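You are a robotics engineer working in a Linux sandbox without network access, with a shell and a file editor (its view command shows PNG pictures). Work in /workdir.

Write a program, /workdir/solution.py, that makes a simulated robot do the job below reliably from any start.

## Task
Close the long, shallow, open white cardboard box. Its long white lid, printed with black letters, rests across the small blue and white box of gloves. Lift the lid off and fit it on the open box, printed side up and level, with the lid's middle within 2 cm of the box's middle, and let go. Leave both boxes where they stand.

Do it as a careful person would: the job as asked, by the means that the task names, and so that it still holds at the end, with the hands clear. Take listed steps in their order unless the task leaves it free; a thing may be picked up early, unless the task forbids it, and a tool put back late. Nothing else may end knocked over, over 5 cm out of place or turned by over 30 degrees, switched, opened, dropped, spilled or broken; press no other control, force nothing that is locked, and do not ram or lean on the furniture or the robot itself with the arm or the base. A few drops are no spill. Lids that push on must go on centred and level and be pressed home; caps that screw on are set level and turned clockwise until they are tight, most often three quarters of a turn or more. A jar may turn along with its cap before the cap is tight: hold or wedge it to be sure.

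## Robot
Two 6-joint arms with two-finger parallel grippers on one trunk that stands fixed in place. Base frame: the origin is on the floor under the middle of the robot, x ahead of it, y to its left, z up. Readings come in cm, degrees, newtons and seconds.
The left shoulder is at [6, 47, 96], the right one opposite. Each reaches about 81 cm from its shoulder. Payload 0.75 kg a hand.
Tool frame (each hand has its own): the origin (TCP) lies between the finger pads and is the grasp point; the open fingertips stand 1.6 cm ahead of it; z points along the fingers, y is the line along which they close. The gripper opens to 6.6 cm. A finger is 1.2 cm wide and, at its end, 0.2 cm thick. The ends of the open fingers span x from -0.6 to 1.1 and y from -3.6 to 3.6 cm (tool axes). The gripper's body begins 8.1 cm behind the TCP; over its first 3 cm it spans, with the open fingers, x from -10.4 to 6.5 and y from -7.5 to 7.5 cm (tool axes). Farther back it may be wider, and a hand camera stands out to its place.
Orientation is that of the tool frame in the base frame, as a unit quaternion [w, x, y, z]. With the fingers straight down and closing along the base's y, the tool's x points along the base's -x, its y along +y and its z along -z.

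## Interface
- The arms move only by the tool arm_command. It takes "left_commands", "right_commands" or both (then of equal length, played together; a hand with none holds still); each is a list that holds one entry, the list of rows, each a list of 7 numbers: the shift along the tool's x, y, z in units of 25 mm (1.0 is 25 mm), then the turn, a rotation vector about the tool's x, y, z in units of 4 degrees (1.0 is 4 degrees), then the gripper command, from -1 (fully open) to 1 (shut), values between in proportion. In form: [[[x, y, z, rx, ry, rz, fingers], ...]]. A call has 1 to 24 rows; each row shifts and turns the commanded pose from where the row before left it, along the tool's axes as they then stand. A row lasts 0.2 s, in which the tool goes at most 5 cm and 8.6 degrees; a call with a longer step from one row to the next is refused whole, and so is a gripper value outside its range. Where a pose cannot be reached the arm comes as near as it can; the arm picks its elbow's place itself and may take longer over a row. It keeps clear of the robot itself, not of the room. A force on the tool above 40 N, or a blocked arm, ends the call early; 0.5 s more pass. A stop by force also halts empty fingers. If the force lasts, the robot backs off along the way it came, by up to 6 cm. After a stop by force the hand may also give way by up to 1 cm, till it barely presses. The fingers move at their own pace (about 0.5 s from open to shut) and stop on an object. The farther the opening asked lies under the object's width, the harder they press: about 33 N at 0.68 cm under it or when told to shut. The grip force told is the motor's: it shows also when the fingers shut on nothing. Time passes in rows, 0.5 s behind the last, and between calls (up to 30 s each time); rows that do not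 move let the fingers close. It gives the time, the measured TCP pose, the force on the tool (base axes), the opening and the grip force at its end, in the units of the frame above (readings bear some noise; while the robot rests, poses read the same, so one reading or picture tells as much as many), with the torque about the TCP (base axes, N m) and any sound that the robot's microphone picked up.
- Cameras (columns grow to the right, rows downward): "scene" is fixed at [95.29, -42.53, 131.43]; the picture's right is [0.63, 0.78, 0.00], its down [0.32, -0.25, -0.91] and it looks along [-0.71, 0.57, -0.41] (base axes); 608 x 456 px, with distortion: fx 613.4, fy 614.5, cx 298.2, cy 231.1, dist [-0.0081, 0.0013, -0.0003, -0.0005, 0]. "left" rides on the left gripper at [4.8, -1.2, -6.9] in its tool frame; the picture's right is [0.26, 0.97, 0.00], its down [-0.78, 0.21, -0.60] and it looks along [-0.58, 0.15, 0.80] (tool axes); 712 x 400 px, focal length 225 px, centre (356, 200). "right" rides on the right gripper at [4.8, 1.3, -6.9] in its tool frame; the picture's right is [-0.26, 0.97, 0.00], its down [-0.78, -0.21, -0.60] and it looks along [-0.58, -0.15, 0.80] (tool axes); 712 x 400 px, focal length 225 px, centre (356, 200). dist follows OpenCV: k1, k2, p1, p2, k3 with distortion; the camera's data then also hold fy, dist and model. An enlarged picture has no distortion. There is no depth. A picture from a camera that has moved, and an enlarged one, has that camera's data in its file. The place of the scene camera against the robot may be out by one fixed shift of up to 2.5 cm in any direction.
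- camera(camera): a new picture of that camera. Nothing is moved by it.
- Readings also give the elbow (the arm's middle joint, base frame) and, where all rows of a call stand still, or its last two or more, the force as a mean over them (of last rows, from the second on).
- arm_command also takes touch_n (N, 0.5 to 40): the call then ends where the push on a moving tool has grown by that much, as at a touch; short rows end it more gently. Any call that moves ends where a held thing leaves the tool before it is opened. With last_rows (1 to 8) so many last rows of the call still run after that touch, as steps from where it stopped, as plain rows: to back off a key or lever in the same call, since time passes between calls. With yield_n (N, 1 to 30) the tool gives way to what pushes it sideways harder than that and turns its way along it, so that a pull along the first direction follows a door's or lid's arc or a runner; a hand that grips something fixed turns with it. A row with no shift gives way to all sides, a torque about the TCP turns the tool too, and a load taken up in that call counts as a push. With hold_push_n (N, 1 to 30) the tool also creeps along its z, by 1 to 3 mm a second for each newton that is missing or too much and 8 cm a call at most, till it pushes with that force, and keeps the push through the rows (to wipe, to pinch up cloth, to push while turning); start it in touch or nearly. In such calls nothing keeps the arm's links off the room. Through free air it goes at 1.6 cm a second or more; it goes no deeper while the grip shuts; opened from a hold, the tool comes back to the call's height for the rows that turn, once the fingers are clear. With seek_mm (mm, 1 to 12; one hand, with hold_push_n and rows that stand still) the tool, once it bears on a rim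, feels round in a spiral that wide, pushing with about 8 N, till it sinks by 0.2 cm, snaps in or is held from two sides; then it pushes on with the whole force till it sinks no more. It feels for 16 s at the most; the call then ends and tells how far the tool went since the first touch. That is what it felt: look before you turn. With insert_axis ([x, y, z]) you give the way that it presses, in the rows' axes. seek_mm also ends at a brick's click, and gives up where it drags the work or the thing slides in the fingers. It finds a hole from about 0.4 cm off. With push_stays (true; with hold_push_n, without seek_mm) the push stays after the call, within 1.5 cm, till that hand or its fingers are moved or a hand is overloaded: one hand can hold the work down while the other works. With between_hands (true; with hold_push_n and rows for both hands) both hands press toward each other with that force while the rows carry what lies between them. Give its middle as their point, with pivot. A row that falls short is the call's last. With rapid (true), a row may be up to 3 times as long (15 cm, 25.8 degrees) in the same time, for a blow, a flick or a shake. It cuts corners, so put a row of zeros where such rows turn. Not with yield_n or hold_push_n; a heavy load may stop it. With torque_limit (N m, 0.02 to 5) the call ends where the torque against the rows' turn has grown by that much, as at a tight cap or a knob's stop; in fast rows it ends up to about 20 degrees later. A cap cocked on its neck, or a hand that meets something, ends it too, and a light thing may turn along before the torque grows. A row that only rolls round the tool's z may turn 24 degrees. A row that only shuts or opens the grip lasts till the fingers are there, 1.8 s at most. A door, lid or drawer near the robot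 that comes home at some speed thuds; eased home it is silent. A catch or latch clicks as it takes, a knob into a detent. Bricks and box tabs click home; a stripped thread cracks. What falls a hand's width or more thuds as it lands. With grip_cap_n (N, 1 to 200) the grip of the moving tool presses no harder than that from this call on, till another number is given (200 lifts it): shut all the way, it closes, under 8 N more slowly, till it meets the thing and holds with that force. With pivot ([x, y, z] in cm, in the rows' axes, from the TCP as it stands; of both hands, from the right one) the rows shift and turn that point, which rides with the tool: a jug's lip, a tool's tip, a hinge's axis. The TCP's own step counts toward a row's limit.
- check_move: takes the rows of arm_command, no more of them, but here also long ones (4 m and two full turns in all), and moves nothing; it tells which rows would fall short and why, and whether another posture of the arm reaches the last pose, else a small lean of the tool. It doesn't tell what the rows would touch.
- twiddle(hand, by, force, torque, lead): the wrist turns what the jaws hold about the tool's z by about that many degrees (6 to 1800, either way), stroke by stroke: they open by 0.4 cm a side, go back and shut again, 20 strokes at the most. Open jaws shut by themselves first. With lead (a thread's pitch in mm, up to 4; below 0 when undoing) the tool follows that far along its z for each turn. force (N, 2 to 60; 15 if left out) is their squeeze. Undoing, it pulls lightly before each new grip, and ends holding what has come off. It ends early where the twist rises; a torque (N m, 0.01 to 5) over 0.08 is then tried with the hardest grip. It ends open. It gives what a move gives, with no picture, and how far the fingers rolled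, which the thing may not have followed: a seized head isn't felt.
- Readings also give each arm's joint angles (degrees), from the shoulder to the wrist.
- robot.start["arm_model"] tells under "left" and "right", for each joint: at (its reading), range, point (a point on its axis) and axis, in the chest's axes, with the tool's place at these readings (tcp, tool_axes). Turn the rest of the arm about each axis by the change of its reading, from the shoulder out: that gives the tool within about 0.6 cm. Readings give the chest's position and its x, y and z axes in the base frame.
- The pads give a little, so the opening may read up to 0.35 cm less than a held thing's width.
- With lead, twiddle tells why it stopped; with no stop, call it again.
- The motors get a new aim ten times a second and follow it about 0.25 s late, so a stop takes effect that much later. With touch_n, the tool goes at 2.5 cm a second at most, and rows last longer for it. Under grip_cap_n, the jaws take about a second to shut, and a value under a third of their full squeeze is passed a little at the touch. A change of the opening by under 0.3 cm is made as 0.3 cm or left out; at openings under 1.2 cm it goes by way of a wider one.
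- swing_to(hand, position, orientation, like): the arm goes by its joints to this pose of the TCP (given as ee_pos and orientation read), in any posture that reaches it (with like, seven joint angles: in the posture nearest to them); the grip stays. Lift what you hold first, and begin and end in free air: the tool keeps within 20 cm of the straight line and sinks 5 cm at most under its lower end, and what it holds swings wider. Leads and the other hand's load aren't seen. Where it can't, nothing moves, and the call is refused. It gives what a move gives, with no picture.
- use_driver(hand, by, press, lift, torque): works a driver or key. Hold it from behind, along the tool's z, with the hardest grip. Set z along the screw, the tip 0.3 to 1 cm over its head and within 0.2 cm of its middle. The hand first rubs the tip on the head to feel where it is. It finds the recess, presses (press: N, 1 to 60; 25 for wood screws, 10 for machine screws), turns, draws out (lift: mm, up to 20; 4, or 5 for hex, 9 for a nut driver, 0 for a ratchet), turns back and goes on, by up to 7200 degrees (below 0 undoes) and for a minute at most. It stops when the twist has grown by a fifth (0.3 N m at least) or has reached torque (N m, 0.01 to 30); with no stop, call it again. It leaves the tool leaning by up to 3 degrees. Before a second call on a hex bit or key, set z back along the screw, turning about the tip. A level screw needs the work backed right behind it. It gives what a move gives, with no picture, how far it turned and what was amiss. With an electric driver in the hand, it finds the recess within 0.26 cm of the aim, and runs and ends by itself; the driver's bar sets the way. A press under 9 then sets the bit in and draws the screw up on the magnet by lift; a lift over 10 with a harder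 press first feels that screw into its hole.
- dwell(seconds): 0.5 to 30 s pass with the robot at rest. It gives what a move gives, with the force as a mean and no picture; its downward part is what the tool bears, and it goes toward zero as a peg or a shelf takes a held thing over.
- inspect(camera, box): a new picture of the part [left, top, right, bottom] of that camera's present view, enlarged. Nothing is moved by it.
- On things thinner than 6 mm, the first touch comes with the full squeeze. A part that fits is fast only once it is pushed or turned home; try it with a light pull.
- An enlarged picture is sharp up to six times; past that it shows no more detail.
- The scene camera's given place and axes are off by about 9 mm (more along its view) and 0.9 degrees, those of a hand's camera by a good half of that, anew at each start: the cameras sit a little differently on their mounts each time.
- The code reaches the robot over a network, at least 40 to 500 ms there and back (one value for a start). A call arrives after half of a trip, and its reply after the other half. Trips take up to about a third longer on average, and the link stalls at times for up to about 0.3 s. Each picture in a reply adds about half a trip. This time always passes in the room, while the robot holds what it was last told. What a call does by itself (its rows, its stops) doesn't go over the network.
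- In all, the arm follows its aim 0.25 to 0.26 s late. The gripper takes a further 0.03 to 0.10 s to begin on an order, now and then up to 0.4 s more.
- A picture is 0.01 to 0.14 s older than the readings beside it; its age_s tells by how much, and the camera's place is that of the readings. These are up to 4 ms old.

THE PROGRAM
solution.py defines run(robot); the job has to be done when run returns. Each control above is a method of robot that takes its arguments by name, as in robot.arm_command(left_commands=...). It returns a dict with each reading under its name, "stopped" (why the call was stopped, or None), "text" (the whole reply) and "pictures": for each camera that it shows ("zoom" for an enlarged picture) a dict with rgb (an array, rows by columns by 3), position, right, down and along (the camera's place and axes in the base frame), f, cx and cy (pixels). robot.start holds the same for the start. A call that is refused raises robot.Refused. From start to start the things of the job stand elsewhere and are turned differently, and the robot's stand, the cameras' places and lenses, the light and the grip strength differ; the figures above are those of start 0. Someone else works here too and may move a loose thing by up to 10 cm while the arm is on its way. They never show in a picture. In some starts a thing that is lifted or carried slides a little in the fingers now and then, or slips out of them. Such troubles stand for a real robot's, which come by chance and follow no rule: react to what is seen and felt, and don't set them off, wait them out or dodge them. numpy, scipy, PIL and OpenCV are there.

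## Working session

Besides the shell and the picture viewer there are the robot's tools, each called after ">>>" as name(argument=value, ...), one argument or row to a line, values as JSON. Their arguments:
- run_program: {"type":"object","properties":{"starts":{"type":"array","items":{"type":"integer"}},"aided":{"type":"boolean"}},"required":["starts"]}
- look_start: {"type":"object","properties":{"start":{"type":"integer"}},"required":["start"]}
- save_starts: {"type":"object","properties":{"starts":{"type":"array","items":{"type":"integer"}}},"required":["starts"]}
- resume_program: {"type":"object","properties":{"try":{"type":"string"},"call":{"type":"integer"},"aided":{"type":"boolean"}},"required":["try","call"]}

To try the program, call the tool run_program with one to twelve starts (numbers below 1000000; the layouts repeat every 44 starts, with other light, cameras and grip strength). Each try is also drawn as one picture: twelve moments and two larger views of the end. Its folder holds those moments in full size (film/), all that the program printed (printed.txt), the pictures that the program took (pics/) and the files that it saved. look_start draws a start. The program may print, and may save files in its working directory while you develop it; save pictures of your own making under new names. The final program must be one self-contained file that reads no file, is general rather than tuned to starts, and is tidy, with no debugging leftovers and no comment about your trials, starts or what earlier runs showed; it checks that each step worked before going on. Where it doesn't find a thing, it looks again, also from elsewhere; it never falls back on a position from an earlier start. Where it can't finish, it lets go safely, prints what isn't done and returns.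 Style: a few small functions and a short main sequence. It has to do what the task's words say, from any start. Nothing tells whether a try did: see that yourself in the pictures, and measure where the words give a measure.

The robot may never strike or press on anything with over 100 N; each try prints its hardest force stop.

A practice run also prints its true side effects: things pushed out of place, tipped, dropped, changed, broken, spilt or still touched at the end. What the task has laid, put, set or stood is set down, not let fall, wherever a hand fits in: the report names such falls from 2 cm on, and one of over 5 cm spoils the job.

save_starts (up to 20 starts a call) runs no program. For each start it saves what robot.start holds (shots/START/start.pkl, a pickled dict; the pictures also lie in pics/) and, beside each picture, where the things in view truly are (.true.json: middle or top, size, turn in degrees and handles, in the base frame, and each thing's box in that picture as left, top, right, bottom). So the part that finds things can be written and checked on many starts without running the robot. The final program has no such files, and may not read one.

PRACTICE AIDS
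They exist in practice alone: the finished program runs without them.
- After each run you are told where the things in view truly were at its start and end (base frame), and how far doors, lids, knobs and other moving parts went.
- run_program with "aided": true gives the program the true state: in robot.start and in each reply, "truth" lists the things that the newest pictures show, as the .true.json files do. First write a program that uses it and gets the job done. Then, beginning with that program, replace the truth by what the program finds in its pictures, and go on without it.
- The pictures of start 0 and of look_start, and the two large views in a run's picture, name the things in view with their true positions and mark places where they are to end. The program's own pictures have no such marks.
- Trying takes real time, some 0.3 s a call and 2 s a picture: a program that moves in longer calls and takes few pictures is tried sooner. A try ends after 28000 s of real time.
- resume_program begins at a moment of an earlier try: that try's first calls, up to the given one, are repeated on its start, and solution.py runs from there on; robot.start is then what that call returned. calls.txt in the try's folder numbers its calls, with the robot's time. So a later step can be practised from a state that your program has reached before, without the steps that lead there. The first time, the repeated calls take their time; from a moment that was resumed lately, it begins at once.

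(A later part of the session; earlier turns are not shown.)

```bash
cd /workdir; cat dev/main.py; wc dev/main.py dev/hooks.py; cat mk.sh; cat dev/ed.py
```

```text
"""Close the chart paper box."""
import collections
import contextlib
import itertools

import cv2
import numpy as np
from scipy.ndimage import gaussian_filter1d
from scipy.spatial.transform import Rotation as Rot

LID = np.array([35.8, 13.0, 3.3])
BOX = np.array([35.0, 12.2, 3.2])
GLOVES = np.array([12.2, 21.5, 6.6])
CARD = 0.3
GLARE = 251
NEAR_END = LID * [-0.5, 0, -0.5]
BENCH_Z = 90.0
LID_Z, RIM_Z = BENCH_Z + GLOVES[2] + LID[2], BENCH_Z + BOX[2]
SIDE, OTHER = {"left": 1, "right": -1}, {"left": "right", "right": "left"}
SHOULDER, WRIST = {name: np.array([6, 47 * side, 96]) for name, side in SIDE.items()}, np.array([0, 0, -19.97])
OPENING, FINGERTIP = 6.6, 1.6
BITE = 1.4
inv, norm = np.linalg.inv, np.linalg.norm
rng = np.random.default_rng(0)


class Trouble(Exception):
    """A step did not work."""


def note(what, **kwargs):  # DEV
    pass  # DEV


# ---------------------------------------------------------------- geometry

def frame(position=(0, 0, 0), turn=(0, 0, 0)):
    """4x4 poses from positions (cm) and rotation vectors (degrees); both may be batches."""
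    position, turn = np.broadcast_arrays(np.asarray(position, float), np.asarray(turn, float))
    pose = np.tile(np.eye(4), position.shape[:-1] + (1, 1))
    matrices = Rot.from_rotvec(turn.reshape(-1, 3).copy(), degrees=True).as_matrix()
    pose[..., :3, :3], pose[..., :3, 3] = matrices.reshape(position.shape + (3,)), position
    return pose


def from_axes(position, x, y, z):
    pose = frame(position)
    pose[:3, :3] = Rot.from_matrix(np.c_[x, y, z]).as_matrix()
    return pose


def turn_of(pose):
    return Rot.from_matrix(pose[:3, :3]).as_rotvec(degrees=True)


def turned_about(point, turn):
    return frame(point, turn) @ frame(-np.asarray(point, float))


def between(a, b, share):
    return frame(a[:3, 3] + share * (b[:3, 3] - a[:3, 3]), turn_of(a)) @ frame(turn=share * turn_of(inv(a) @ b))


def apply(pose, points):
    offset = pose[..., None, :3, 3] if np.ndim(points) > 1 else pose[..., :3, 3]
    return np.asarray(points, float) @ np.swapaxes(pose[..., :3, :3], -1, -2) + offset


def unit(v):
    return v / (norm(v, axis=-1, keepdims=True) + 1e-9)


def tilt(pose):
    return np.degrees(np.arccos(np.clip(pose[2, 2], -1, 1)))


def corners(size, z=0.0):
    """Corners of a carton at height z, anticlockwise; its origin is the middle of its top."""
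    return np.c_[np.array([[1, 1], [-1, 1], [-1, -1], [1, -1]]) * size[:2] / 2, np.full(4, z)]


def gap(a, b):
    """How far the lid's corners at pose a lie from those at pose b, at most."""
    return norm(apply(a, corners(LID)) - apply(b, corners(LID)), axis=1).max()


# ---------------------------------------------------------------- seeing

class View:
    """A grey picture with its camera."""

    def __init__(self, picture, mount_error):
        self.grey = picture["rgb"].astype(np.float32).mean(2)
        self.dark, self.glare = 0.42 * np.percentile(self.grey, 85), np.mean(self.grey > GLARE)
        self.f, self.centre = picture["f"], np.array([picture["cx"], picture["cy"]]) - 0.5
        self.pose = from_axes(*(picture[k] for k in ("position", "right", "down", "along"))) @ mount_error
        self.picture = picture  # DEV

    @property
    def eye(self):
        return self.pose[:3, 3]

    def slopes(self):
        """The brightness gradient as complex numbers, near 1 in size on any edge and 0 on the dark arms."""
        gy, gx = np.gradient(cv2.GaussianBlur(self.grey, (0, 0), 1.0))
        lit = cv2.dilate(self.grey, np.ones((5, 5))) > self.dark
        return np.complex64(lit * (gx + 1j * gy) / np.sqrt(gx * gx + gy * gy + 3))

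    def project(self, pose, points):
        p = apply(inv(self.pose) @ pose, points)
        return p[..., :2] / np.maximum(p[..., 2:], 0.5) * self.f + self.centre

    def levelling(self, pose):
        """The turn about the camera that makes this pose level: it undoes the camera's tilt error."""
        return turned_about(self.eye, unit(np.cross(pose[:3, 2], [0, 0, 1])) * tilt(pose))


def sample(image, uv, outside=0.0):
    flat = uv.reshape(-1, uv.shape[-2], 2).astype(np.float32)
    parts = [cv2.remap(image, flat[i:i + 30000], None, cv2.INTER_LINEAR, borderValue=outside)
             for i in range(0, len(flat), 30000)]
    return np.concatenate(parts).reshape(uv.shape[:-1] + image.shape[2:])


def carton_edges(size, eye):
    """Edges of the lid or box that face the eye: (start, end, sign of the brightness step to their left)."""
    top, foot, inner = corners(size), corners(size, -size[2]), corners(size - 2 * CARD)
    facing = np.cross(np.roll(top, -1, 0) - top, eye - top)[:, 2] < 0
    edges = []
    for i, j in zip(range(4), (1, 2, 3, 0)):
        if facing[i] or eye[2] > 0:
            edges.append((top[i], top[j], int(eye[2] > 4 and (size is BOX or not facing[i]))))
        if facing[i]:
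            edges.append((foot[i], foot[j], int(size is BOX)))
        if facing[i] or facing[j]:
            edges.append((top[j], foot[j], 0))
        if size is BOX:
            edges.append((inner[i], inner[j], -1))
    return edges


def finger_edges(width):
    """Outline of the fingers' ends in the tool frame, as the hand's own camera sees it."""
    edges = []
    for s in (1, -1):
        line = np.array([[1.31, 1.51, -1.4], [0.73, 0.15, 1.6], [0.73, 0, 1.6], [-0.26, 0, 1.6], [-1.68, 0.37, -2.4]])
        line = (line + [0, width / 2, 0]) * [1, s, 1]
        edges += [(line[i], line[i + 1], 0) for i in (0, 2, 3)]
    return edges


def edge_steps(view, edges, pose, reach):
    """Cut the edges into pieces and find the brightness steps within reach (px) across each.
    Gives the steps' offsets and strengths, each piece's weight, its offset per change of pose, and the share in view."""
    pieces, signs, weight = [], [], []
    for a, b, sign in edges:
        n = 2 + int(norm(b - a) / 3.5)
        cuts = np.linspace(a, b, n + 1)
        pieces += list(zip(cuts[:-1], cuts[1:]))
        signs += [sign] * n
        weight += [np.clip(5 / n, 0.5, 1)] * n
    pieces, signs, weight = np.array(pieces), np.array(signs), np.array(weight)
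    middle = pieces.mean(1)
    a, b = view.project(pose, pieces[:, 0]), view.project(pose, pieces[:, 1])
    left = unit(b - a)[:, ::-1] * [1, -1]
    offsets = np.arange(-reach - 2, reach + 2.1, 0.5)
    line = a[:, None] + (b - a)[:, None] * np.linspace(0.08, 0.92, 20)[:, None]
    strip = sample(view.grey, line[:, None] + offsets[:, None, None] * left[:, None, None], np.nan)
    near = strip[:, np.abs(offsets) <= 4]
    seen = (near.max(1).min(1) > view.dark) & (near.mean(2).min(1) < GLARE)
    slope = np.nan_to_num(2 * gaussian_filter1d(strip.mean(2), 1.5, order=1, mode="nearest"))
    size = np.abs(slope)
    before, after = np.roll(size, 1, 1), np.roll(size, -1, 1)
    peak = (size >= before) & (size > after)
    strength = peak * size ** 2 / (size ** 2 + 4.0) * np.where(slope * signs[:, None] < 0, 0.2, 1)
    place = offsets + peak * 0.25 * (before - after) / np.minimum(before + after - 2 * size, -1e-6)
    moved = view.project(pose @ frame(0.01 * np.eye(6)[:, :3], 0.01 * np.eye(6)[:, 3:]), middle)
    jacobian = ((moved - view.project(pose, middle)) * left).sum(2).T / 0.01
    use = seen & (norm(b - a, axis=1) > 5)
    return place[use], strength[use], weight[use], jacobian[use], seen.mean()


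def best_change(place, strength, jacobian, prior, reach):
    """Random search for the change of pose that puts the most edge pieces on steps."""
    grid, rows, best = np.arange(-reach, reach + 0.1, 0.5), np.arange(len(place)), np.zeros((1, 6))
    for width in reach * np.array([0.3, 0.2, 0.15, 0.1, 0.07]):
        blur = np.exp(-0.5 * ((place[:, None] - grid[:, None]) / (0.7 * max(width, 1))) ** 2)
        table = (strength[:, None] * blur).max(2)
        scatter = inv(jacobian.T @ jacobian / len(place) / (0.6 * width) ** 2 + prior * (0.3 * reach / width) ** 2)
        tries = best[:, None] + rng.multivariate_normal(np.zeros(6), scatter, (len(best), 3000 // len(best)))
        tries = tries.reshape(-1, 6)
        index = np.clip(np.rint(2 * (tries @ jacobian.T + reach)), 0, len(grid) - 1).astype(int)
        best = tries[np.argsort(0.3 * (tries @ prior * tries).sum(1) - table[rows, index].sum(1))[:30]]
    return best[0]


def fit(view, edges_from, pose, reach, spread=(2, 2, 2, 5, 5, 5)):
    """Move the pose (by about spread at most) until the model's edges lie on the picture's.
    Gives the pose, how well the edges in view match (0 to 1), and the share of them in view."""
    prior, change = np.diag(1 / np.square(spread)), np.zeros(6)
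    for reach in (reach, reach // 2 + 1, 3, 2):
        edges = edges_from(apply(inv(pose), view.eye))
        place, strength, weight, jacobian, in_view = edge_steps(view, edges, pose, reach)
        if len(place) < 6:
            return pose, 0.0, in_view
        change = best_change(place, strength * weight[:, None], jacobian, prior, reach) if reach > 3 else np.zeros(6)
        for _ in range(4):
            match = strength * np.exp(-0.5 * ((place - (jacobian @ change)[:, None]) / 1.2) ** 2)
            pull = jacobian.T * match.max(1) * weight
            change = np.linalg.solve(pull @ jacobian + prior, pull @ place[np.arange(len(place)), match.argmax(1)])
        pose = pose @ frame(change[:3], change[3:])
    return pose, np.average(match.max(1), weights=weight), in_view


def climb(view, edges, poses, blur, turns=1.5, doubt=lambda poses: 0):
    """Let many guessed poses climb to where the edges lie on the picture's; gives the best distinct ones."""
    starts, ends, signs = map(np.array, zip(*edges))
    signed, weight = np.abs(signs) > 0, norm(ends - starts, axis=1) ** 0.4
    field = np.dstack([view.slopes(), view.slopes() ** 2]).view(np.float32)
    px_per_cm = view.f / norm(apply(poses[:99], (starts + ends) / 2) - view.eye, axis=2).mean()

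    def rate(poses):
        a, b = view.project(poses, starts), view.project(poses, ends)
        seen = sample(blurred, a[..., None, :] + (b - a)[..., None, :] * np.linspace(0.04, 0.96, 12)[:, None]).mean(-2)
        left = unit(b - a) @ [1j, -1]
        agree = np.where(signed, seen[..., :2] @ [1, 1j] * -left.conj(), seen[..., 2:] @ [1, 1j] * left.conj() ** 2)
        return np.sqrt(np.maximum(agree.real, 0)) @ weight / weight.sum() - doubt(poses)

    pivot = frame((starts + ends).mean(0) / 2)
    for cm, count in ((1.2, 300), (0.8, 200), (0.6, 150), (0.4, 100), (0.3, 100), (0.2, 100)):
        blurred = cv2.GaussianBlur(field, (0, 0), blur * cm * min(px_per_cm, 12))
        poses = poses[np.argsort(-rate(poses))[:count]]
        for _ in range(2):
            noise = rng.normal(size=(len(poses), 20, 6)) * cm * (np.arange(20) > 0)[:, None]
            tries = poses[:, None] @ pivot @ frame(0.5 * noise[..., :3], turns * noise[..., 3:]) @ inv(pivot)
            poses = tries[np.arange(len(poses)), rate(tries).argmax(1)]
    best = []
    for pose in poses[np.argsort(-rate(poses))]:
        if len(best) < 10 and all(gap(pose, other) > 1.2 for other in best):
            best.append(pose)
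    return best


def find(view, size, candidates, plausible, least):
    """Fit the lid or box from each candidate pose; gives the best plausible one, or None."""
    found = []
    for pose in candidates:
        reach = 4 + int(0.8 * view.f / norm(pose[:3, 3] - view.eye))
        pose, match, in_view = fit(view, lambda eye: carton_edges(size, eye), pose, reach)
        if plausible(pose) and in_view > 0.5:
            found.append((match * min(in_view + 0.25, 1), pose))
    match, pose = max(found, key=lambda f: f[0], default=(0, None))
    note("find", size=size, match=match, view=view, pose=pose)  # DEV
    return pose if match > least else None


def find_level(view, size, centre, radius, least, n=80000):
    """The lid or box lying level, turned any way, around a centre; the camera's own tilt is a little unsure."""
    poses = frame(centre + rng.uniform(-1, 1, (n, 3)) * [radius, radius, 0], rng.uniform(-90, 90, (n, 1)) * [0, 0, 1])
    guesses = turned_about(view.eye, rng.normal(size=(n, 3)) * [3, 3, 0]) @ poses
    outline = [(a, b, int(size is LID)) for a, b in zip(corners(size), np.roll(corners(size), -1, 0))]
    return find(view, size, climb(view, outline, guesses, 1),
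                lambda pose: tilt(pose) < 12 and abs((view.levelling(pose) @ pose)[2, 3] - centre[2]) < 3, least)


def find_lid(view, expected, cm, least):
    """The lid within about cm of the expected pose."""
    def plausible(pose):
        change = inv(expected) @ pose
        return norm(turn_of(change)[:2]) < 7 + 3 * cm and norm(apply(change, NEAR_END) - NEAR_END) < 3 * cm

    guesses = guesses_near(expected @ frame(NEAR_END), cm, 2.5 * cm) @ frame(-NEAR_END)
    candidates = climb(view, carton_edges(LID, apply(inv(expected), view.eye)), guesses, 0.5)
    note("expect", pose=expected)  # DEV
    return find(view, LID, [expected] + candidates, plausible, least)


def find_wall(view, lid):
    """The lid's pose from close up, where only its end wall shows: a plain face between four edges. None if unclear."""
    to_wall = frame(NEAR_END)
    face = np.array([[0, 1, 1], [0, -1, 1], [0, -1, -1], [0, 1, -1]]) * LID / 2
    edges = [(a, b, 0) for a, b in zip(face, np.roll(face, -1, 0))]
    inside = np.array(list(itertools.product([0], np.linspace(-5.5, 5.5, 8), np.linspace(-1.4, 1.1, 8))))
    view.grey = cv2.medianBlur(view.grey, 5)
    busy = cv2.GaussianBlur(np.float32(np.abs(view.slopes()) > 0.7), (0, 0), 2)

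    def doubt(walls):
        change = inv(lid @ to_wall) @ walls
        stray = np.square(change[..., :3, 3] / 8).sum(-1) + np.square(change[..., :3, :3] - np.eye(3)).sum((-1, -2)) * 2
        return stray + 2 * sample(busy, view.project(walls, inside)).mean(-1)

    found = []
    for wall in climb(view, edges, guesses_near(lid @ to_wall, 0.8, 1.5), 0.7, 0.7, doubt):
        wall, match, in_view = fit(view, lambda eye: edges, wall, 8, (0.5, 0.5, 0.5, 1.5, 0.7, 1.5))
        found.append((match * (in_view + 2) / 3 - doubt(wall), wall @ inv(to_wall)))
    match, pose = max(found, key=lambda f: f[0])
    note("near", view=view, pose=pose, match=match, in_view=0, off=inv(lid @ to_wall) @ pose @ to_wall)  # DEV
    return pose if match > 0.5 else None


def guesses_near(pose, cm, degrees, n=20000):
    return pose @ frame(rng.normal(size=(n, 3)) * cm, rng.normal(size=(n, 3)) * degrees)


def same_way(pose, like):
    """The carton looks alike turned by half a turn: take the pose that points like the other."""
    return pose if pose[:3, 0] @ like[:3, 0] > 0 else pose @ frame(turn=[0, 0, 180])


# ---------------------------------------------------------------- moving

class Arm:
    """One arm with its gripper and camera."""

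    def __init__(self, robot, name):
        self.robot, self.name, self.grip, self.reply = robot, name, 1.0, robot.start
        self.mount_error, self.mount_match = np.eye(4), 0.7
        self.whole = View(robot.start["pictures"][name], self.mount_error)
< truncated lines 320-590 >
...pose = find_level(view, size, np.r_[pose[:2, 3], centre[2]], 7, 0.64 if size is BOX else 0.78)
        if pose is not None:
            return pose, view
    return None, None


def survey(arms, size, height, lookouts):
    """Look over the bench from one place after another until the thing is found."""
    for name, eye, target in lookouts:
        swing_to_view(arms[name], eye, [*target, height])
        pose, view = spot(arms[name], size, np.array([*target, height]), 28)
        if view:
            return view.levelling(pose) @ pose
    raise Trouble("the %s is nowhere to be seen" % ("box" if size is BOX else "lid"))


class Watcher:
    """The free hand, held still, whose camera measures the lid against the box."""

    def __init__(self, arm, box, low):
        self.arm, self.box = arm, box
        arm.swing(*vantage(arm, box, low))
        self.find_box()
        camera = arm.pose @ arm.mount
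        arm.move(arm.aimed(camera[:3, 3], stage(inv(self.level) @ self.box, low), camera[:3, 0]), tries=2)
        self.find_box()

    def find_box(self):
        seen, view = spot(self.arm, BOX, self.box[:3, 3], 14)
        if not view:
            raise Trouble("the box is not where it was")
        self.level = view.levelling(seen)
        self.box = self.level @ same_way(seen, self.box)

    def search(self, expected):
        """The lid's pose, or None."""
        for cm, least in ((1, 0.85), (1.5, 0.82), (2.5, 0.8), (1, 0.75), (2, 0.7)):
            self.view = self.arm.look(np.vstack([around(self.box, BOX, 0), around(expected, LID, cm)]))
            self.view.pose = self.level @ self.view.pose
            lid = find_lid(self.view, expected, cm, least)
            if lid is not None:
                note("see", view=self.view, lid=lid, box=self.box)  # DEV
                return same_way(lid, expected)
        return None

    def box_stands(self, lid):
        """Whether what the lid left visible of the box, in the last picture, is where it was."""
        cv2.fillConvexPoly(self.view.grey, cv2.convexHull(np.int32(self.view.project(frame(), around(lid, LID, 0)))), 0)
        _, match, in_view = fit(self.view, lambda eye: carton_edges(BOX, eye), self.box, 3, [0.1] * 6)
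        note("stands", match=round(match, 2), in_view=round(in_view, 2))  # DEV
        return in_view < 0.25 or match > 0.33


def calibrate(arm, view):
    """Find where the camera really sits from the outline of the open fingers; the clearest outline so far counts."""
    view.grey, view.dark = cv2.GaussianBlur(np.float32(view.grey > 1.25 * view.dark), (0, 0), 1) * 50, -1
    seen, match, _ = fit(view, lambda eye: finger_edges(arm.width), arm.pose, 30, (0.5, 0.5, 0.5, 0.3, 0.3, 0.3))
    note("fingers", view=view, arm=arm, seen=seen, match=match)  # DEV
    if match > arm.mount_match:
        arm.mount_error, arm.mount_match = arm.mount_error @ inv(view.pose) @ arm.pose @ inv(seen) @ view.pose, match


def sight(arm, lid, spreads):
    """The lid as this hand's own camera sees it."""
    for cm in spreads:
        view = arm.look(around(lid, LID, 2 * cm))
        seen = find_lid(view, lid, cm, 0.75)
        if seen is not None:
            return seen
    raise Trouble("the lid is not where it was")


def take(arm, lid, hold, joints):
    """Steer the open fingers round the lid's end by sight, and pinch it. Gives the lid's pose."""
    first = viewpoint(lid, hold, 1)
    arm.swing(frame([0, 0, 2]) @ first, joints)
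    arm.open_to(OPENING)
    calibrate(arm, arm.look())
    lid = sight(arm, lid, (2, 3.5))
    arm.move(viewpoint(lid, hold, 0.4), step=2, tries=2)
    lid = sight(arm, lid, (0.7, 1.5))
    arm.move(viewpoint(lid, hold, 0), tries=3)
    if arm.mount_match < 0.85:
        calibrate(arm, arm.look())
    for _ in range(4):
        seen = find_wall(arm.look(), lid)
        lid = lid if seen is None else seen
        if norm((lid @ pinch(hold) - arm.pose)[:3, 3]) < 0.3:
            break
        arm.move(lid @ pinch(hold), step=1, tries=3)
    arm.open_to(0)
    note("state", tag="pinched", arm=arm)  # DEV
    if not arm.holding:
        raise Trouble("the fingers missed the lid")
    return lid


def back_off(arm):
    """Open the fingers, draw them out and raise the hand."""
    with contextlib.suppress(Trouble, arm.robot.Refused):
        arm.open_to(OPENING)
        if arm.pose[2, 3] < 107:
            arm.move(arm.pose @ frame([0, 0, -5]))
    with contextlib.suppress(Trouble, arm.robot.Refused):
        arm.rise(116)


@contextlib.contextmanager
def going_on(*arms):
    """If a step fails, say so, let go, get these hands clear and go on."""
    try:
        yield
    except (Trouble, arms[0].robot.Refused) as trouble:
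        print("Trouble:", trouble)
        note("trouble", text=str(trouble))  # DEV
        for arm in arms:
            back_off(arm)


def park(arm):
    pose = frame([20, 28 * SIDE[arm.name], 120], [0, 170, 0])
    arm.swing(pose, postures(arm.name, [pose])[0][0])
    arm.open_to(0)


def raised(lid):
    return frame([0, 0, 4]) @ lid @ frame(turn=[0, -3, 0])


def set_back(arm, lid, hold):
    """Set the held lid down on the glove box and let go."""
    arm.move(raised(lid) @ pinch(hold), step=2)
    arm.move(lid @ pinch(hold), step=0.7, tries=2)
    note("state", tag="set back", arm=arm)  # DEV
    back_off(arm)
    note("state", tag="left", arm=arm)  # DEV


def pick(arms, lid, box):
    """Pinch the lid in a way that suits putting it on. Gives the plan and the lid's pose as the holding hand saw it."""
    for _ in range(3):
        way = plan(lid, box)
        note("plan", name=way.hand, tag=(way.hold, way.swivel), lid=way.lid, box=way.box)  # DEV
        holder = arms[way.hand]
        if abs(arms[OTHER[way.hand]].pose[1, 3]) < 22 or arms[OTHER[way.hand]].pose[2, 3] < 118:
            park(arms[OTHER[way.hand]])
        seen = take(holder, way.lid, way.hold, way.joints)
        if not way.swivel:
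            return way, seen
        for share in (0, 0.3, 0.6):
            holder.move(raised(swivelled(seen, way.swivel * share)) @ pinch(way.hold))
        set_back(holder, swivelled(seen, way.swivel), way.hold)
        lid = swivelled(way.lid, way.swivel)
    raise Trouble("there is no room to put the lid on")


class Carrier:
    """The hand that holds the lid, steered by what the watcher sees."""

    def __init__(self, arm, hold, watcher):
        self.arm, self.hold, self.watcher = arm, hold, watcher
        self.in_hand = inv(pinch(hold))

    @property
    def lid(self):
        """The lid's pose in the box's frame."""
        return inv(self.watcher.box) @ self.arm.pose @ self.in_hand

    def steer(self, goal, within=0.5, tries=1, step=1.0):
        """Bring the lid to a pose in the box's frame."""
        arm, grasp = self.arm, pinch(self.hold)
        for _ in range(tries):
            arm.move(arm.displaced(self.watcher.box @ self.lid @ grasp, self.watcher.box @ goal @ grasp), step)
            seen = self.watcher.search(arm.pose @ self.in_hand)
            if seen is None or not arm.holding:
                raise Trouble("the lid is not where the hand should have it")
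            self.in_hand = inv(arm.pose) @ seen
            note("steer", carrier=self, goal=goal)  # DEV
            if gap(self.lid, goal) < within:
                break


def hook(carrier, low):
    """Dip one far corner of the lid beside the box's, then sweep it down against that corner, so that the other one
    clears the rim too. The lid keeps its slant and direction all the way, as the joints lag when they turn back."""
    carrier.steer(beside_box(low), 2.0, 3, step=2)
    carrier.steer(over_box(low, 1.0, 1.2, 4.0, pitch=2), 1.0, 3)
    if not carrier.watcher.box_stands(carrier.arm.pose @ carrier.in_hand):
        return False
    carrier.steer(over_box(low, 1.2, 1.2, 2.0), 0.7, 3)
    carrier.steer(over_box(low, 0.9, 0.9, 0.5), 0.5, 3)
    carrier.steer(over_box(low, 0.6, 0.4, -0.4), 0.6, 2)
    carrier.steer(over_box(low, -0.1, -0.9, -2.0), step=0.6)
    carrier.steer(over_box(low, -0.3, -0.9, -2.2, 7.5, 0))
    return apply(carrier.lid, corners(LID, -LID[2]))[[0, 3], 2].max() < -0.9


def let_down(carrier):
    """Rest the lid's near end on the lower finger, then draw that out, ever steeper, until the wall slides off it.
    Gives the box's pose as this hand reckons it."""
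    arm, watcher, foot = carrier.arm, carrier.watcher, [-LID[0] / 2, carrier.hold[0], -LID[2]]
    box = frame((arm.pose - watcher.box @ carrier.lid @ pinch(carrier.hold))[:3, 3]) @ watcher.box
    back, axis = -watcher.box[:3, 0], unit(np.cross([0, 0, 1], arm.pose[:3, 2]))
    rise = 2.3 - apply(carrier.lid, foot)[2] + (OPENING - arm.width) / 2
    arm.open_to(4.5)
    arm.move(frame([0, 0, rise]) @ arm.pose, tries=3)
    arm.open_to(OPENING)
    lid = watcher.search(watcher.box @ over_box(0, -0.3, 0, -3, 8.5, 0))
    rise = 0 if lid is None else 2.3 - apply(inv(watcher.box) @ lid, foot)[2]
    note("state", tag="opened %.1f" % rise, arm=arm)  # DEV
    start = frame([0, 0, rise]) @ arm.pose
    tip = apply(start, [0, -carrier.hold[2] * OPENING / 2, 0])
    slope = -np.degrees(np.arcsin(start[2, 2]))
    for degrees, cm in ((slope, 0), (22, 0.6), (32, 1.5), (45, 2.6), (45, 4.5)):
        arm.move(frame(cm * back) @ turned_about(tip, (degrees - slope) * axis) @ start, tries=2)
        note("state", tag="tilt", arm=arm)  # DEV
    return box


def squarest(arm, way, lid):
    """The hold for the squeeze: as nearly along the lid as the arm has room for."""
    _, skew, camera_side = way.hold
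    for share in (0, 0.25, 0.5, 0.75, 1):
        hold = (0, share * skew, camera_side)
        path = [viewpoint(lid, hold, 0.7), lid @ straddle(hold), lid @ straddle(hold) @ frame([0, 0, -4])]
        joints, margin = postures(arm.name, [arm.pose] + path)
        if margin > 8 and np.abs(joints[0] - arm.joints).max() < 45 and not crowding(path, way.lid, way.box):
            break
    note("squarest", hold=hold, margin=margin)  # DEV
    return hold


def squeeze_home(arm, lid, hold):
    """Back the box's wall with one finger while the other draws the lid against it, so that its raised end drops.
    Tells whether the fingers felt it give."""
    pose = straddle(hold)
    arm.move(viewpoint(lid, hold, 0.7), step=2)
    arm.swing(frame([0, 0, 1]) @ viewpoint(lid, hold, 0.7), arm.joints)
    lid = sight(arm, lid, (1.2, 2, 3))
    arm.move(lid @ frame([-2, 0, 1.2]) @ pose, tries=2)
    view = arm.look()
    closer = [seen for seen in (find_lid(view, lid, 0.8, 0.7), find_wall(view, lid)) if seen is not None] or [lid]
    lid = frame(apply(np.array(closer), NEAR_END).mean(0) - apply(lid, NEAR_END)) @ lid
    arm.move(lid @ frame([-0.3, 0, 0.6]) @ pose, step=0.7, tries=2)
    note("state", tag="before", arm=arm)  # DEV
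    arm.move(lid @ frame([-0.3, 0, -0.25]) @ pose, step=0.5)
    note("state", tag="touch", arm=arm)  # DEV
    arm.open_to(4.3, force=8)
    note("state", tag="closed", arm=arm)  # DEV
    tips = apply(arm.pose, [0, 0, FINGERTIP])
    arm.play([frame(-share * lid[:3, 0]) @ turned_about(tips, -share * (12 - abs(hold[1]) / 15) * lid[:3, 1]) @ arm.aim
              for share in np.linspace(0, 1, 36)])
    note("state", tag="rock", arm=arm)  # DEV
    gave = arm.width < 4.5
    arm.open_to(OPENING)
    for lift, back in ((0.4, 1), (0.3, 3)):
        arm.move(frame([0, 0, lift]) @ arm.pose @ frame([0, 0, -back]), step=1, tries=2)
    note("state", tag="away", arm=arm)  # DEV
    return gave


def lay_on(arms, way, lid):
    """Carry the pinched lid over and lay it on the box, far end hooked; if that fails, it goes back on the glove box."""
    holder = arms[way.hand]
    watcher = Watcher(arms[OTHER[way.hand]], way.box, way.low)
    carrier = Carrier(holder, way.hold, watcher)
    try:
        holder.move(raised(lid) @ pinch(way.hold), tries=2)
        note("state", tag="lifted", arm=holder)  # DEV
        for _ in range(3):
            if hook(carrier, way.low):
                break
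            carrier.steer(over_box(way.low, 0.5, 0.5, 4.0, pitch=2))
            carrier.steer(beside_box(way.low))
            holder.move(raised(lid) @ pinch(way.hold), step=2)
            watcher.find_box()
        else:
            raise Trouble("the lid's far end would not go over the box")
    except Trouble:
        if holder.holding:
            holder.rise(104)
            set_back(holder, lid, way.hold)
        raise
    return watcher, let_down(carrier)


def seat(arm, way, watcher, box):
    """Work the lid's raised end down until the watcher sees all four corners home. box is its pose for this hand."""
    guesses = [AJAR, frame([0, 0, CARD])]
    for squeezes_left in range(6, -1, -1):
        seen = next((lid for lid in (watcher.search(watcher.box @ guess) for guess in guesses) if lid is not None), None)
        if seen is None:
            back_off(arm)
            continue
        lid = inv(watcher.box) @ seen
        note("end", rel=lid)  # DEV
        if apply(lid, corners(LID))[:, 2].max() < 1.4:
            return norm(lid[:2, 3]) < 5
        if not squeezes_left or norm(lid[:2, 3]) > 3.8:
            break
        guesses = [lid, frame([*lid[:2, 3], CARD], turn_of(lid) * [0, 0, 1])]
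        with going_on(arm):
            if squeeze_home(arm, box @ lid, squarest(arm, way, box @ lid)):
                guesses.reverse()
    return False


LID_LOOKOUTS = (("right", (38, -38, 133), (48, -5)), ("right", (36, -22, 133), (48, 6)),
                ("right", (20, -14, 136), (54, -10)), ("left", (24, 20, 133), (50, 5)))
BOX_LOOKOUTS = (("right", (42, -12, 130), (48, 25)), ("right", (30, -4, 133), (50, 30)),
                ("left", (24, 34, 133), (52, 24)), ("right", (36, -30, 133), (48, 0)))


def run(robot):
    note("start", robot=robot)  # DEV
    arms, closed = {name: Arm(robot, name) for name in SIDE}, False
    for arm in arms.values():
        calibrate(arm, View(robot.start["pictures"][arm.name], arm.mount_error))
        with going_on(arm):
            arm.move(frame([min(0, 27 - arm.pose[0, 3]), 0, 10]) @ arm.pose, step=4)
    for _ in range(3):
        with going_on(*arms.values()):
            park(arms["left"])
            box = survey(arms, BOX, RIM_Z, BOX_LOOKOUTS)
            way, lid = pick(arms, survey(arms, LID, LID_Z, LID_LOOKOUTS), box)
            closed = seat(arms[way.hand], way, *lay_on(arms, way, lid))
            back_off(arms[way.hand])
            break
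    if not closed:
        print("Not done: the lid is not seated on the box.")
  918  5724 44051 dev/main.py
   63   436  4164 dev/hooks.py
  981  6160 48215 total
cd /workdir; cat dev/main.py dev/hooks.py > solution.py; python3 -m py_compile solution.py
s=open('/workdir/dev/main.py').read()
def rep(a,b):
    global s
    assert s.count(a)>=1,a
    s=s.replace(a,b)
def block(a,b,new):
    global s
    i=s.index(a); j=s.index(b,i); s=s[:i]+new+s[j:]
def done():
    open('/workdir/dev/main.py','w').write(s)
    import os; os.system('sh /workdir/mk.sh')
```

```bash
cd /workdir; sed -n 312,595p dev/main.py; cat dev/hooks.py; cat lg.sh
```

```text
class Arm:
    """One arm with its gripper and camera."""

    def __init__(self, robot, name):
        self.robot, self.name, self.grip, self.reply = robot, name, 1.0, robot.start
        self.mount_error, self.mount_match = np.eye(4), 0.7
        self.whole = View(robot.start["pictures"][name], self.mount_error)
        self.mount, self.aim = inv(self.pose) @ self.whole.pose, self.pose

    @property
    def pose(self):
        pose = frame(self.reply[self.name + "_ee_pos"])
        pose[:3, :3] = Rot.from_quat(np.roll(self.reply[self.name + "_orientation"], -1)).as_matrix()
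        return pose

    @property
    def width(self):
        return self.reply[self.name + "_width"]

    @property
    def joints(self):
        return np.array(self.reply[self.name + "_joint angles"])

    @property
    def holding(self):
        return self.grip > 0.9 and 2.5 < self.width < 4.2

    def accept(self, reply, aim):
        self.reply = reply
        self.aim = self.pose if reply["stopped"] else aim
        note("call", arm=self, rows=aim)  # DEV
        if reply["stopped"]:
            raise Trouble(reply["stopped"])

    def play(self, path, **options):
        """Command the tool through these poses, one a row."""
        for i in range(0, len(path), 24):
            poses = [self.aim] + path[i:i + 24]
            steps = [inv(a) @ b for a, b in zip(poses, poses[1:])]
            rows = [np.r_[step[:3, 3] / 2.5, turn_of(step) / 4, self.grip].tolist() for step in steps]
            self.accept(self.robot.arm_command(**{self.name + "_commands": [rows]}, **options), poses[-1])

    def open_to(self, width, force=200):
        self.grip = float(np.clip(1 - 2 * width / OPENING, -1, 1))
        self.play([self.aim] * 3, grip_cap_n=force)

    def slack(self, goal):
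        """The lead that the command still lacks for waist, shoulder and elbow to start toward the goal against friction."""
        shoulder, wrist = SHOULDER[self.name], apply(self.pose, WRIST)
        across = np.cross([0, 0, 1], wrist - shoulder)
        axes = np.array([[0, 0, 1], unit(across), unit(across)])
        points = np.array([shoulder, shoulder, self.reply[self.name + "_elbow"]])
        jacobian = np.radians(np.cross(axes, wrist - points)).T
        way, lead = (np.linalg.lstsq(jacobian, apply(pose, WRIST) - wrist, rcond=0.03)[0] for pose in (goal, self.aim))
        lack = np.where(way > 0, [0.15, -0.2, 0.05], [-0.15, -0.05 * norm(across), -0.75]) - lead
        lack = np.clip(lack, -3.5, 3.5) * (np.abs(way) > 0.12) * (lack * way > 0)
        return np.linalg.multi_dot([turned_about(point, axis * angle) for point, axis, angle in zip(points, axes, lack)])

    def move(self, goal, step=1.5, tries=1):
        """Go straight toward the goal, step cm a row; each further try makes up for what the soft joints left over."""
        for _ in range(tries):
            way = inv(self.pose) @ goal
            shift, turn = norm(way[:3, 3]), norm(turn_of(way))
            if shift < 0.15 and turn < 0.45:
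                return
            start, n = self.slack(goal) @ self.aim, 1 + int(max(shift, turn / 2) / step)
            self.play([between(self.aim, start, 0.5)] + [between(start, start @ way, i / n) for i in range(n + 1)])
            note("moved", arm=self, goal=goal, shift=shift)  # DEV

    def rise(self, height):
        """Go straight up toward this height, as far as the joints allow."""
        goals = [frame([0, 0, up]) @ self.pose for up in np.arange(height - self.pose[2, 3], 0, -1)]
        self.move(next((goal for goal in goals if postures(self.name, [frame([0, 0, 2]) @ goal])[1] > 0), self.pose), step=3)

    def displaced(self, now, goal):
        """The pose to command so that the tool, seen at now, gets to goal."""
        pose = goal @ inv(now) @ self.pose
        pose[:3, 3] = self.pose[:3, 3] + goal[:3, 3] - now[:3, 3]
        return pose

    def swing(self, goal, joints):
        quat = np.roll(Rot.from_matrix(goal[:3, :3]).as_quat(), 1)
        self.accept(self.robot.swing_to(hand=self.name, position=goal[:3, 3].tolist(), orientation=quat.tolist(),
                                        like=joints.tolist()), goal)

    def look(self, points=None):
        """A picture from the hand's camera, enlarged to these points, and taken again if overexposed."""
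        box = [0, 0, *self.whole.grey.shape[::-1]]
        if points is not None:
            uv = self.whole.project(self.whole.pose @ inv(self.pose @ self.mount @ self.mount_error), points)
            box = np.r_[np.clip(uv.min(0) - 20, 0, np.subtract(box[2:], 80)), np.clip(uv.max(0) + 20, 80, box[2:])]
        views = []
        while len(views) < 4 and all(view.glare > 0.1 for view in views):
            reply = self.robot.inspect(camera=self.name, box=[int(v) for v in box])
            views.append(View(reply["pictures"]["zoom"], self.mount_error))
        note("look", arm=self, reply=reply)  # DEV
        return min(views, key=lambda view: view.glare)

    def aimed(self, eye, points, right):
        """The tool pose that puts the camera at eye with the points high in the picture, clear of the fingers."""
        along = unit(np.mean(points, 0) - eye)
        down = unit(np.cross(along, right))
        camera = from_axes(eye, np.cross(down, along), down, along)
        highest = np.degrees(np.arctan2(*apply(inv(camera), points).T[1:])).min()
        return camera @ frame(turn=[max(-26, -39 - highest), 0, 0]) @ inv(self.mount)


def postures(name, poses):
    """Joint angles along a path of tool poses, elbow up, and their least margin to the limits (degrees)."""
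    side, upper, fore, elbow_offset = SIDE[name], 30.58, 30.0, 11.3
    poses = np.array(poses)
    x, y, z = (apply(poses, WRIST) - SHOULDER[name]).T
    distance = np.sqrt(x * x + y * y + z * z)
    bend = np.degrees(np.arccos(np.clip((distance ** 2 - upper ** 2 - fore ** 2) / (2 * upper * fore), -1, 1)))
    waist, lean = np.degrees(np.arctan2(y, x)), np.degrees(np.arctan2(np.hypot(x, y), z)) - bend * 0.495
    forearm = Rot.from_euler("ZY", np.c_[waist, lean + bend - 90], degrees=True)
    tool = Rot.from_matrix(poses[:, :3, :3]) * Rot.from_euler("y", -90, degrees=True)
    wrist = (forearm.inv() * tool).as_euler("XYX", degrees=True)
    options = []
    for angles in (wrist, wrist * [1, -1, 1] - 180 * np.sign(wrist[0]) * [1, 0, 1]):
        roll, pitch, twist = np.unwrap(angles, period=360, axis=0).T
        joints = np.c_[-side * waist, lean - elbow_offset, 0 * x, bend + elbow_offset, -side * roll, pitch, -side * twist]
        margins = [175 - abs(roll), 175 - abs(twist), pitch + 105, 126 - pitch, abs(pitch), 70 - joints[:, 1],
                   5 * (upper + fore - distance), 3 * (np.hypot(x, y) - 11), 130 - abs(waist)]
        options.append((joints, np.min(margins)))
    return max(options, key=lambda option: option[1])


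def swing_to_view(arm, eye, target, length=(1, 0, 0)):
    """Aim the hand's camera at the target, with length across the picture."""
    poses = [arm.aimed(eye, [target], np.multiply(length, s)) for s in (1, -1)]
    pose = max(poses, key=lambda p: min(postures(arm.name, [p])[1], 20) - abs(postures(arm.name, [p])[0][0, 4]) / 30)
    arm.swing(pose, postures(arm.name, [pose])[0][0])


# ---------------------------------------------------------------- planning

def at_wall(hold, slope, tcp):
    """Tool pose in the lid's frame, with the fingers one above the other, sloping toward the foot of its -x wall."""
    across, skew, camera_side = hold
    approach = frame([-LID[0] / 2, across, -LID[2]], [0, 0, skew]) @ frame(turn=[0, slope, 0])
    return approach @ from_axes([tcp[0], -0.25 * camera_side, tcp[1]], [0, camera_side, 0], [0, 0, camera_side], [1, 0, 0])


def pinch(hold, slope=4):
    """One finger on top of the lid, the other under its wall."""
    s, c, bite = np.sin(np.radians(slope)), np.cos(np.radians(slope)), BITE / np.cos(np.radians(hold[1])) ** 0.7
    return at_wall(hold, slope, (bite - FINGERTIP, ((LID[2] + bite * s) / c + 0.09 * bite) / 2))


def straddle(hold, slope=39):
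    """Open fingers with one tip on top of the lid, the other against the box's wall below it; they close along the lid."""
    across, skew, camera_side = hold
    tips = frame([0, 0, LID[2] - OPENING * np.cos(np.radians(slope))]) @ at_wall((0, 0, camera_side), slope, (0, OPENING / 2))
    return tips @ frame([0.25, 0, 0], [0, skew * camera_side, 0]) @ frame([-0.25, 0, -FINGERTIP])


def viewpoint(lid, hold, far):
    """A pose on the way in to the pinch: just before the wall (far = 0), or looking down at it from above (1)."""
    across, skew, camera_side = hold
    grasp = pinch((across * (1 - far), skew + far * (5 * camera_side - skew / 2), camera_side))
    return frame([0, 0, 5 * far]) @ lid @ grasp @ frame(turn=[32 * far * camera_side, 0, 0]) @ frame([0, 0, -3.5 - 11 * far])


def over_box(low, beyond, aside, height, pitch=6, roll=7):
    """Lid pose in the box's frame, tipped toward its far corner on the side low, with that corner's foot placed.
    It is turned a little, as the box will be when that corner nudges it."""
    corner = LID * [0.5, 0.5 * low, -1]
    place = [corner[0] + beyond, corner[1] + low * aside, height]
    return frame(place, [0, 0, -2 * low]) @ frame(turn=[0, pitch, 0]) @ frame(turn=[-low * roll, 0, 0]) @ frame(-corner)


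AJAR = over_box(0, 0, 0, -3, 5, 0)


def beside_box(low):
    """Where the lid first hovers: high enough for the glove box, and short of what stands behind the box."""
    return frame([-1, 3.5 * low, 6 + LID[2]], [0, -1.5, 0])


def swivelled(lid, degrees):
    """The lid turned about the glove box's far edge."""
    return lid @ turned_about([GLOVES[0] / 2, 0, 0], [0, 0, degrees])


def crowding(poses, lid, box):
    """How deep the hand reaches toward the glove box, or in beside the two boxes where the bench's apparatus stands."""
    hand = np.array([[0, 7.5, -9], [0, -7.5, -9], [-10.4, 0, -11], [6.5, 0, -9], [0, 4, -5], [0, -4, -5], [4, 0, -22], [-4, 0, -22]])
    points = apply(np.array(poses), hand).reshape(-1, 3)
    x, y, z = points.T
    left = np.minimum(x - 32, y - apply(box, corners(BOX))[:, 1].max() + 2)
    right = np.minimum(np.minimum(x - 45, min(lid[1, 3] - 16, -24) - y), 112 - z)
    local = apply(inv(lid), points)
    gloves = np.minimum((GLOVES[:2] / 2 + 3 - np.abs(local[:, :2])).min(1), BENCH_Z + GLOVES[2] + 2 - z)
    return max(0, left.max()) + max(0, right.max()) + 2 * max(0, gloves.max())


Plan = collections.namedtuple("Plan", "cost hand hold joints lid box low swivel")


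def best_hold(lid, box, swivel=0):
    """The hand and pinch with most room to put the lid on the box, or only to swivel it by so many degrees."""
    low, best = np.sign(apply(inv(box), lid[:3, 3])[1]), Plan(np.inf, *[None] * 7)
    for hold in itertools.product((0, 3, -3), range(-60, 61, 15), (1, -1)):
        across, skew, camera_side = hold
        grasp = pinch(hold)
        path = [viewpoint(lid, hold, 1), viewpoint(lid, hold, 0), lid @ grasp]
        if swivel:
            path += [swivelled(lid, swivel * share) @ grasp for share in (0.3, 0.6, 1)]
        else:
            path += [between(frame([0, 0, 5]) @ lid @ grasp, box @ beside_box(low) @ grasp, i / 4) for i in range(5)]
            path += [box @ over_box(low, 1, 0, -1) @ grasp, frame([0, 0, 1]) @ box @ AJAR @ pinch(hold, 38),
                     viewpoint(box @ AJAR, hold, 0.7), box @ AJAR @ straddle(hold)]
        path.append(path[-1] @ frame([0, 0, -4]))
        cost = abs(across) / 2 + (skew / (45 if swivel else 22)) ** 2 + 2 * crowding(path, lid, box)
        cost += 2 * max(0, -camera_side * np.sin(np.radians(skew)) * (across * camera_side + 3))
        for hand in SIDE:
            joints, margin = postures(hand, path)
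            stretch = 0 if swivel else max(0, norm(apply(path[-2], WRIST) - SHOULDER[hand]) - 42)
            total = cost + max(0, 25 - margin) ** 2 / 25 + (stretch / 6) ** 2 + norm(turn_of(inv(path[2]) @ path[-2])) / 60
            if margin > 3 and total < best.cost:
                best = Plan(total, hand, hold, joints[0], lid, box, low, swivel)
    return best


def plan(lid, box):
    """Choose the lid's end, the hand and the pinch. Where that is cramped, the lid is swivelled on the glove box first."""
    half_turn, options = frame(turn=[0, 0, 180]), []
    for start, end in itertools.product((lid, lid @ half_turn), (box, box @ half_turn)):
        options.append(best_hold(start, end))
    if min(option.cost for option in options) > 6:
        start = same_way(lid, frame())
        for degrees in (-65, -50, -35, -20, 20, 35):
            first, then = best_hold(start, box, degrees), best_hold(swivelled(start, degrees), same_way(box, start))
            options.append(first._replace(cost=3 + abs(degrees) / 30 + first.cost / 2 + then.cost))
    best = min(options, key=lambda option: option.cost)
    if not best.hand:
        raise Trouble("no hand can both take the lid and put it on")
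    return best


def stage(box, low):
    """The points that must be in view while the lid goes on."""
    return apply(box, np.vstack([corners(BOX, -BOX[2]), corners(LID, 4 + LID[2]), apply(beside_box(low), corners(LID))]))


def vantage(arm, box, low):
    """A pose of the free hand from which its camera sees that stage, large and past the fingers."""
    points, options = stage(box, low), []
    for *eye, sign in itertools.product(range(20, 60, 4), range(-25, 40, 5), (127, 131, 135), (1, -1)):
        along = unit(points.mean(0) - eye)
        for right in (box[:3, 0], np.cross(along, [0, 0, 1])):
            pose = arm.aimed(eye, points, sign * right)
            lowest = arm.whole.project(arm.whole.pose @ inv(pose @ arm.mount), points)[:, 1].max()
            joints, margin = postures(arm.name, [pose])
            cost = norm(points.mean(0) - eye) + max(0, lowest - 160) / 2 + abs(joints[0, 4]) / 30
            cost += 60 * abs(along[2] + 0.82) + 10 * abs(along @ box[:3, 0]) + 20 * max(0, SIDE[arm.name] * along[1])
            if margin > 12 and not crowding([pose], frame(), box):
                options.append((cost, pose, joints[0]))
    if not options:
        raise Trouble("the free hand has no view of the box")
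    return min(options, key=lambda option: option[0])[1:]


# ---------------------------------------------------------------- the job

def around(pose, size, margin):
    return apply(pose, np.vstack([corners(size + 2 * margin, z) for z in (0, -size[2])]))


def spot(arm, size, centre, radius):
    """Find the lid or box lying level near centre, then measure it enlarged. Gives its pose and that view, or None."""
    for zoom in (around(frame(centre), np.zeros(3), 22), None):
        view = arm.look(zoom)
        pose = find_level(view, size, centre, radius, 0.45)
        if pose is not None:
            view = arm.look(around(pose, size, 3))
            pose = find_level(view, size, np.r_[pose[:2, 3], centre[2]], 7, 0.64 if size is BOX else 0.78)
        if pose is not None:
            return pose, view
    return None, None


def survey(arms, size, height, lookouts):

import pickle
np.set_printoptions(precision=2, suppress=True, linewidth=200)
D = dict(n=0, truth={}, log=None, calls=0)
def say(*a):
    print(*a, file=D['log'], flush=True)
def tpose(name):
    t = D['truth'].get(name)
    if not t: return None
    return frame(np.array(t['centre']) + [0, 0, t['size'][2] / 2], [0, 0, t['yaw']])
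def tstr():
    return ' '.join((f"L{t['centre']} y{t['yaw']:.0f} t{t['tilt']} z{t['foot_top_z']}" if n[-3:] == 'lid' else f"B{t['centre'][:2]} y{t['yaw']:.1f}").replace(', ', ' ') for n, t in D['truth'].items() if n.startswith('chart'))
def pstr(T):
    y, p, r = Rot.from_matrix(T[:3, :3]).as_euler('ZYX', degrees=True)
    return f'{T[:3,3]} ypr {y:.1f} {p:.1f} {r:.1f}'
def save(view, items, tag):
    im = view.picture['rgb'][:, :, ::-1].copy()
    for edges, pose, col in items:
        if pose is None: continue
        if isinstance(edges, np.ndarray): edges = carton_edges(edges, apply(inv(pose), view.eye))
        for a, b, s in edges:
            ok = apply(inv(view.pose) @ pose, np.linspace(a, b, 40))[:, 2] > 1
            if ok.sum() > 1:
                p = np.clip(view.project(pose, np.linspace(a, b, 40)[ok]), -5000, 5000)
                cv2.line(im, tuple((p[0] * 16).astype(int).tolist()), tuple((p[-1] * 16).astype(int).tolist()), col, 1, cv2.LINE_AA, 4)
    cv2.imwrite(f"d{D['n']:02d}_{tag}.jpg", im)
    pickle.dump(dict(pic=view.picture, pose=view.pose, items=items, truth=dict(D['truth'])), open(f"d{D['n']:02d}_{tag}.pkl", 'wb'))
def note(what, **k):
    if what == 'start':
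        D['log'] = open('log.txt', 'w'); D['truth'] = {t['name']: t for t in k['robot'].start.get('truth', [])}; say(tstr())
    elif what == 'look':
        D['n'] += 1; D['truth'].update({t['name']: t for t in k['reply'].get('truth', [])})
    elif what == 'find':
        size, pose, view = k['size'], k['pose'], k['view']; name = 'lid' if size is LID else 'box'
        say(f"{D['n']} find {name} m{k['match']:.2f} sat{(view.grey>253).mean():.2f}", '' if pose is None else pstr(pose), '' if pose is None or D.get('exp') is None else f"off {apply(inv(D['exp'])@pose,NEAR_END)-NEAR_END}"); D['exp'] = None
        save(view, [(size, pose, (0, 0, 255))], name)
    elif what == 'call':
        a = k['arm']; D.setdefault('rec', []).append(dict(name=a.name, rows=k['rows'], pose=a.pose, q=a.reply[a.name + '_joint angles'], t=a.reply['time_s'], stopped=a.reply['stopped'], f=a.reply[a.name + '_contact_force']))
        pickle.dump(D['rec'], open('rec.pkl', 'wb'))
    elif what == 'moved':
        D.setdefault('mv', []).append((k['shift'], *(k['arm'].pose - k['goal'])[:3, 3], norm(turn_of(inv(k['goal']) @ k['arm'].pose)), k['arm'].reply['time_s'])); np.save('mv.npy', D['mv'])
    elif what == 'expect':
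        D['exp'] = k['pose']
    elif what == 'see':
        save(k['view'], [(LID, k['lid'], (0, 0, 255)), (BOX, k['box'], (0, 200, 0))], 'lid')
    elif what == 'fingers':
        say(f"{D['n']} fingers m{k['match']:.2f}", pstr(inv(k['arm'].pose) @ k['seen']))
        save(k['view'], [(finger_edges(k['arm'].width), k['seen'], (0, 0, 255))], 'fing')
    elif what == 'near':
        say(f"{D['n']} near m{k['match']:.2f} v{k['in_view']:.2f} off", pstr(k['off']))
        save(k['view'], [(LID, k['pose'], (0, 0, 255))], 'near')
    elif what == 'state':
        a = k['arm']; D['truth'].update({t['name']: t for t in a.reply.get('truth', [])})
        say(k['tag'], a.reply['time_s'], a.pose[:3, 3], f"s{np.degrees(np.arcsin(-a.pose[2,2])):.0f}", 'w', a.width, a.reply[a.name + '_finger_force'], tstr())
    elif what == 'steer':
        c = k['carrier']; rel = c.lid
        F = apply(rel, corners(LID, -LID[2])); say('  steer far', F[[0, 3]].mean(0) - [17.9, 0, 0], 'near', F[[1, 2]].mean(0) + [17.9, 0, 0], pstr(rel).split('ypr')[1], f"gap {gap(rel, k['goal']):.2f} w {c.arm.width} bite {(inv(c.in_hand)[0,3]+17.9+1.6):.1f}", tstr())
    elif what == 'plan':
        say('plan', k['name'], k['tag'], pstr(k['lid']), pstr(k['box']))
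    elif what == 'end':
        say('end', pstr(k['rel']), tstr())
    else:
        say(what, *(f'{a}={pstr(v) if getattr(v, "shape", 0) == (4, 4) else v}' for a, v in k.items()))
# usage: sh lg.sh run from-pattern starts...
r=$1; p=$2; shift; shift
for s in "$@"; do echo == $s; grep '^plan' runs/${r}_start$s/log.txt | cut -c1-32; sed -n "/$p/,\$p" runs/${r}_start$s/log.txt | grep -v 'see box\|find lid m0.[89]\|find lid m1' | sed 's/  */ /g; s/steer //; s/\[ /[/g; s/ \]/]/g' | cut -c1-200; done
```

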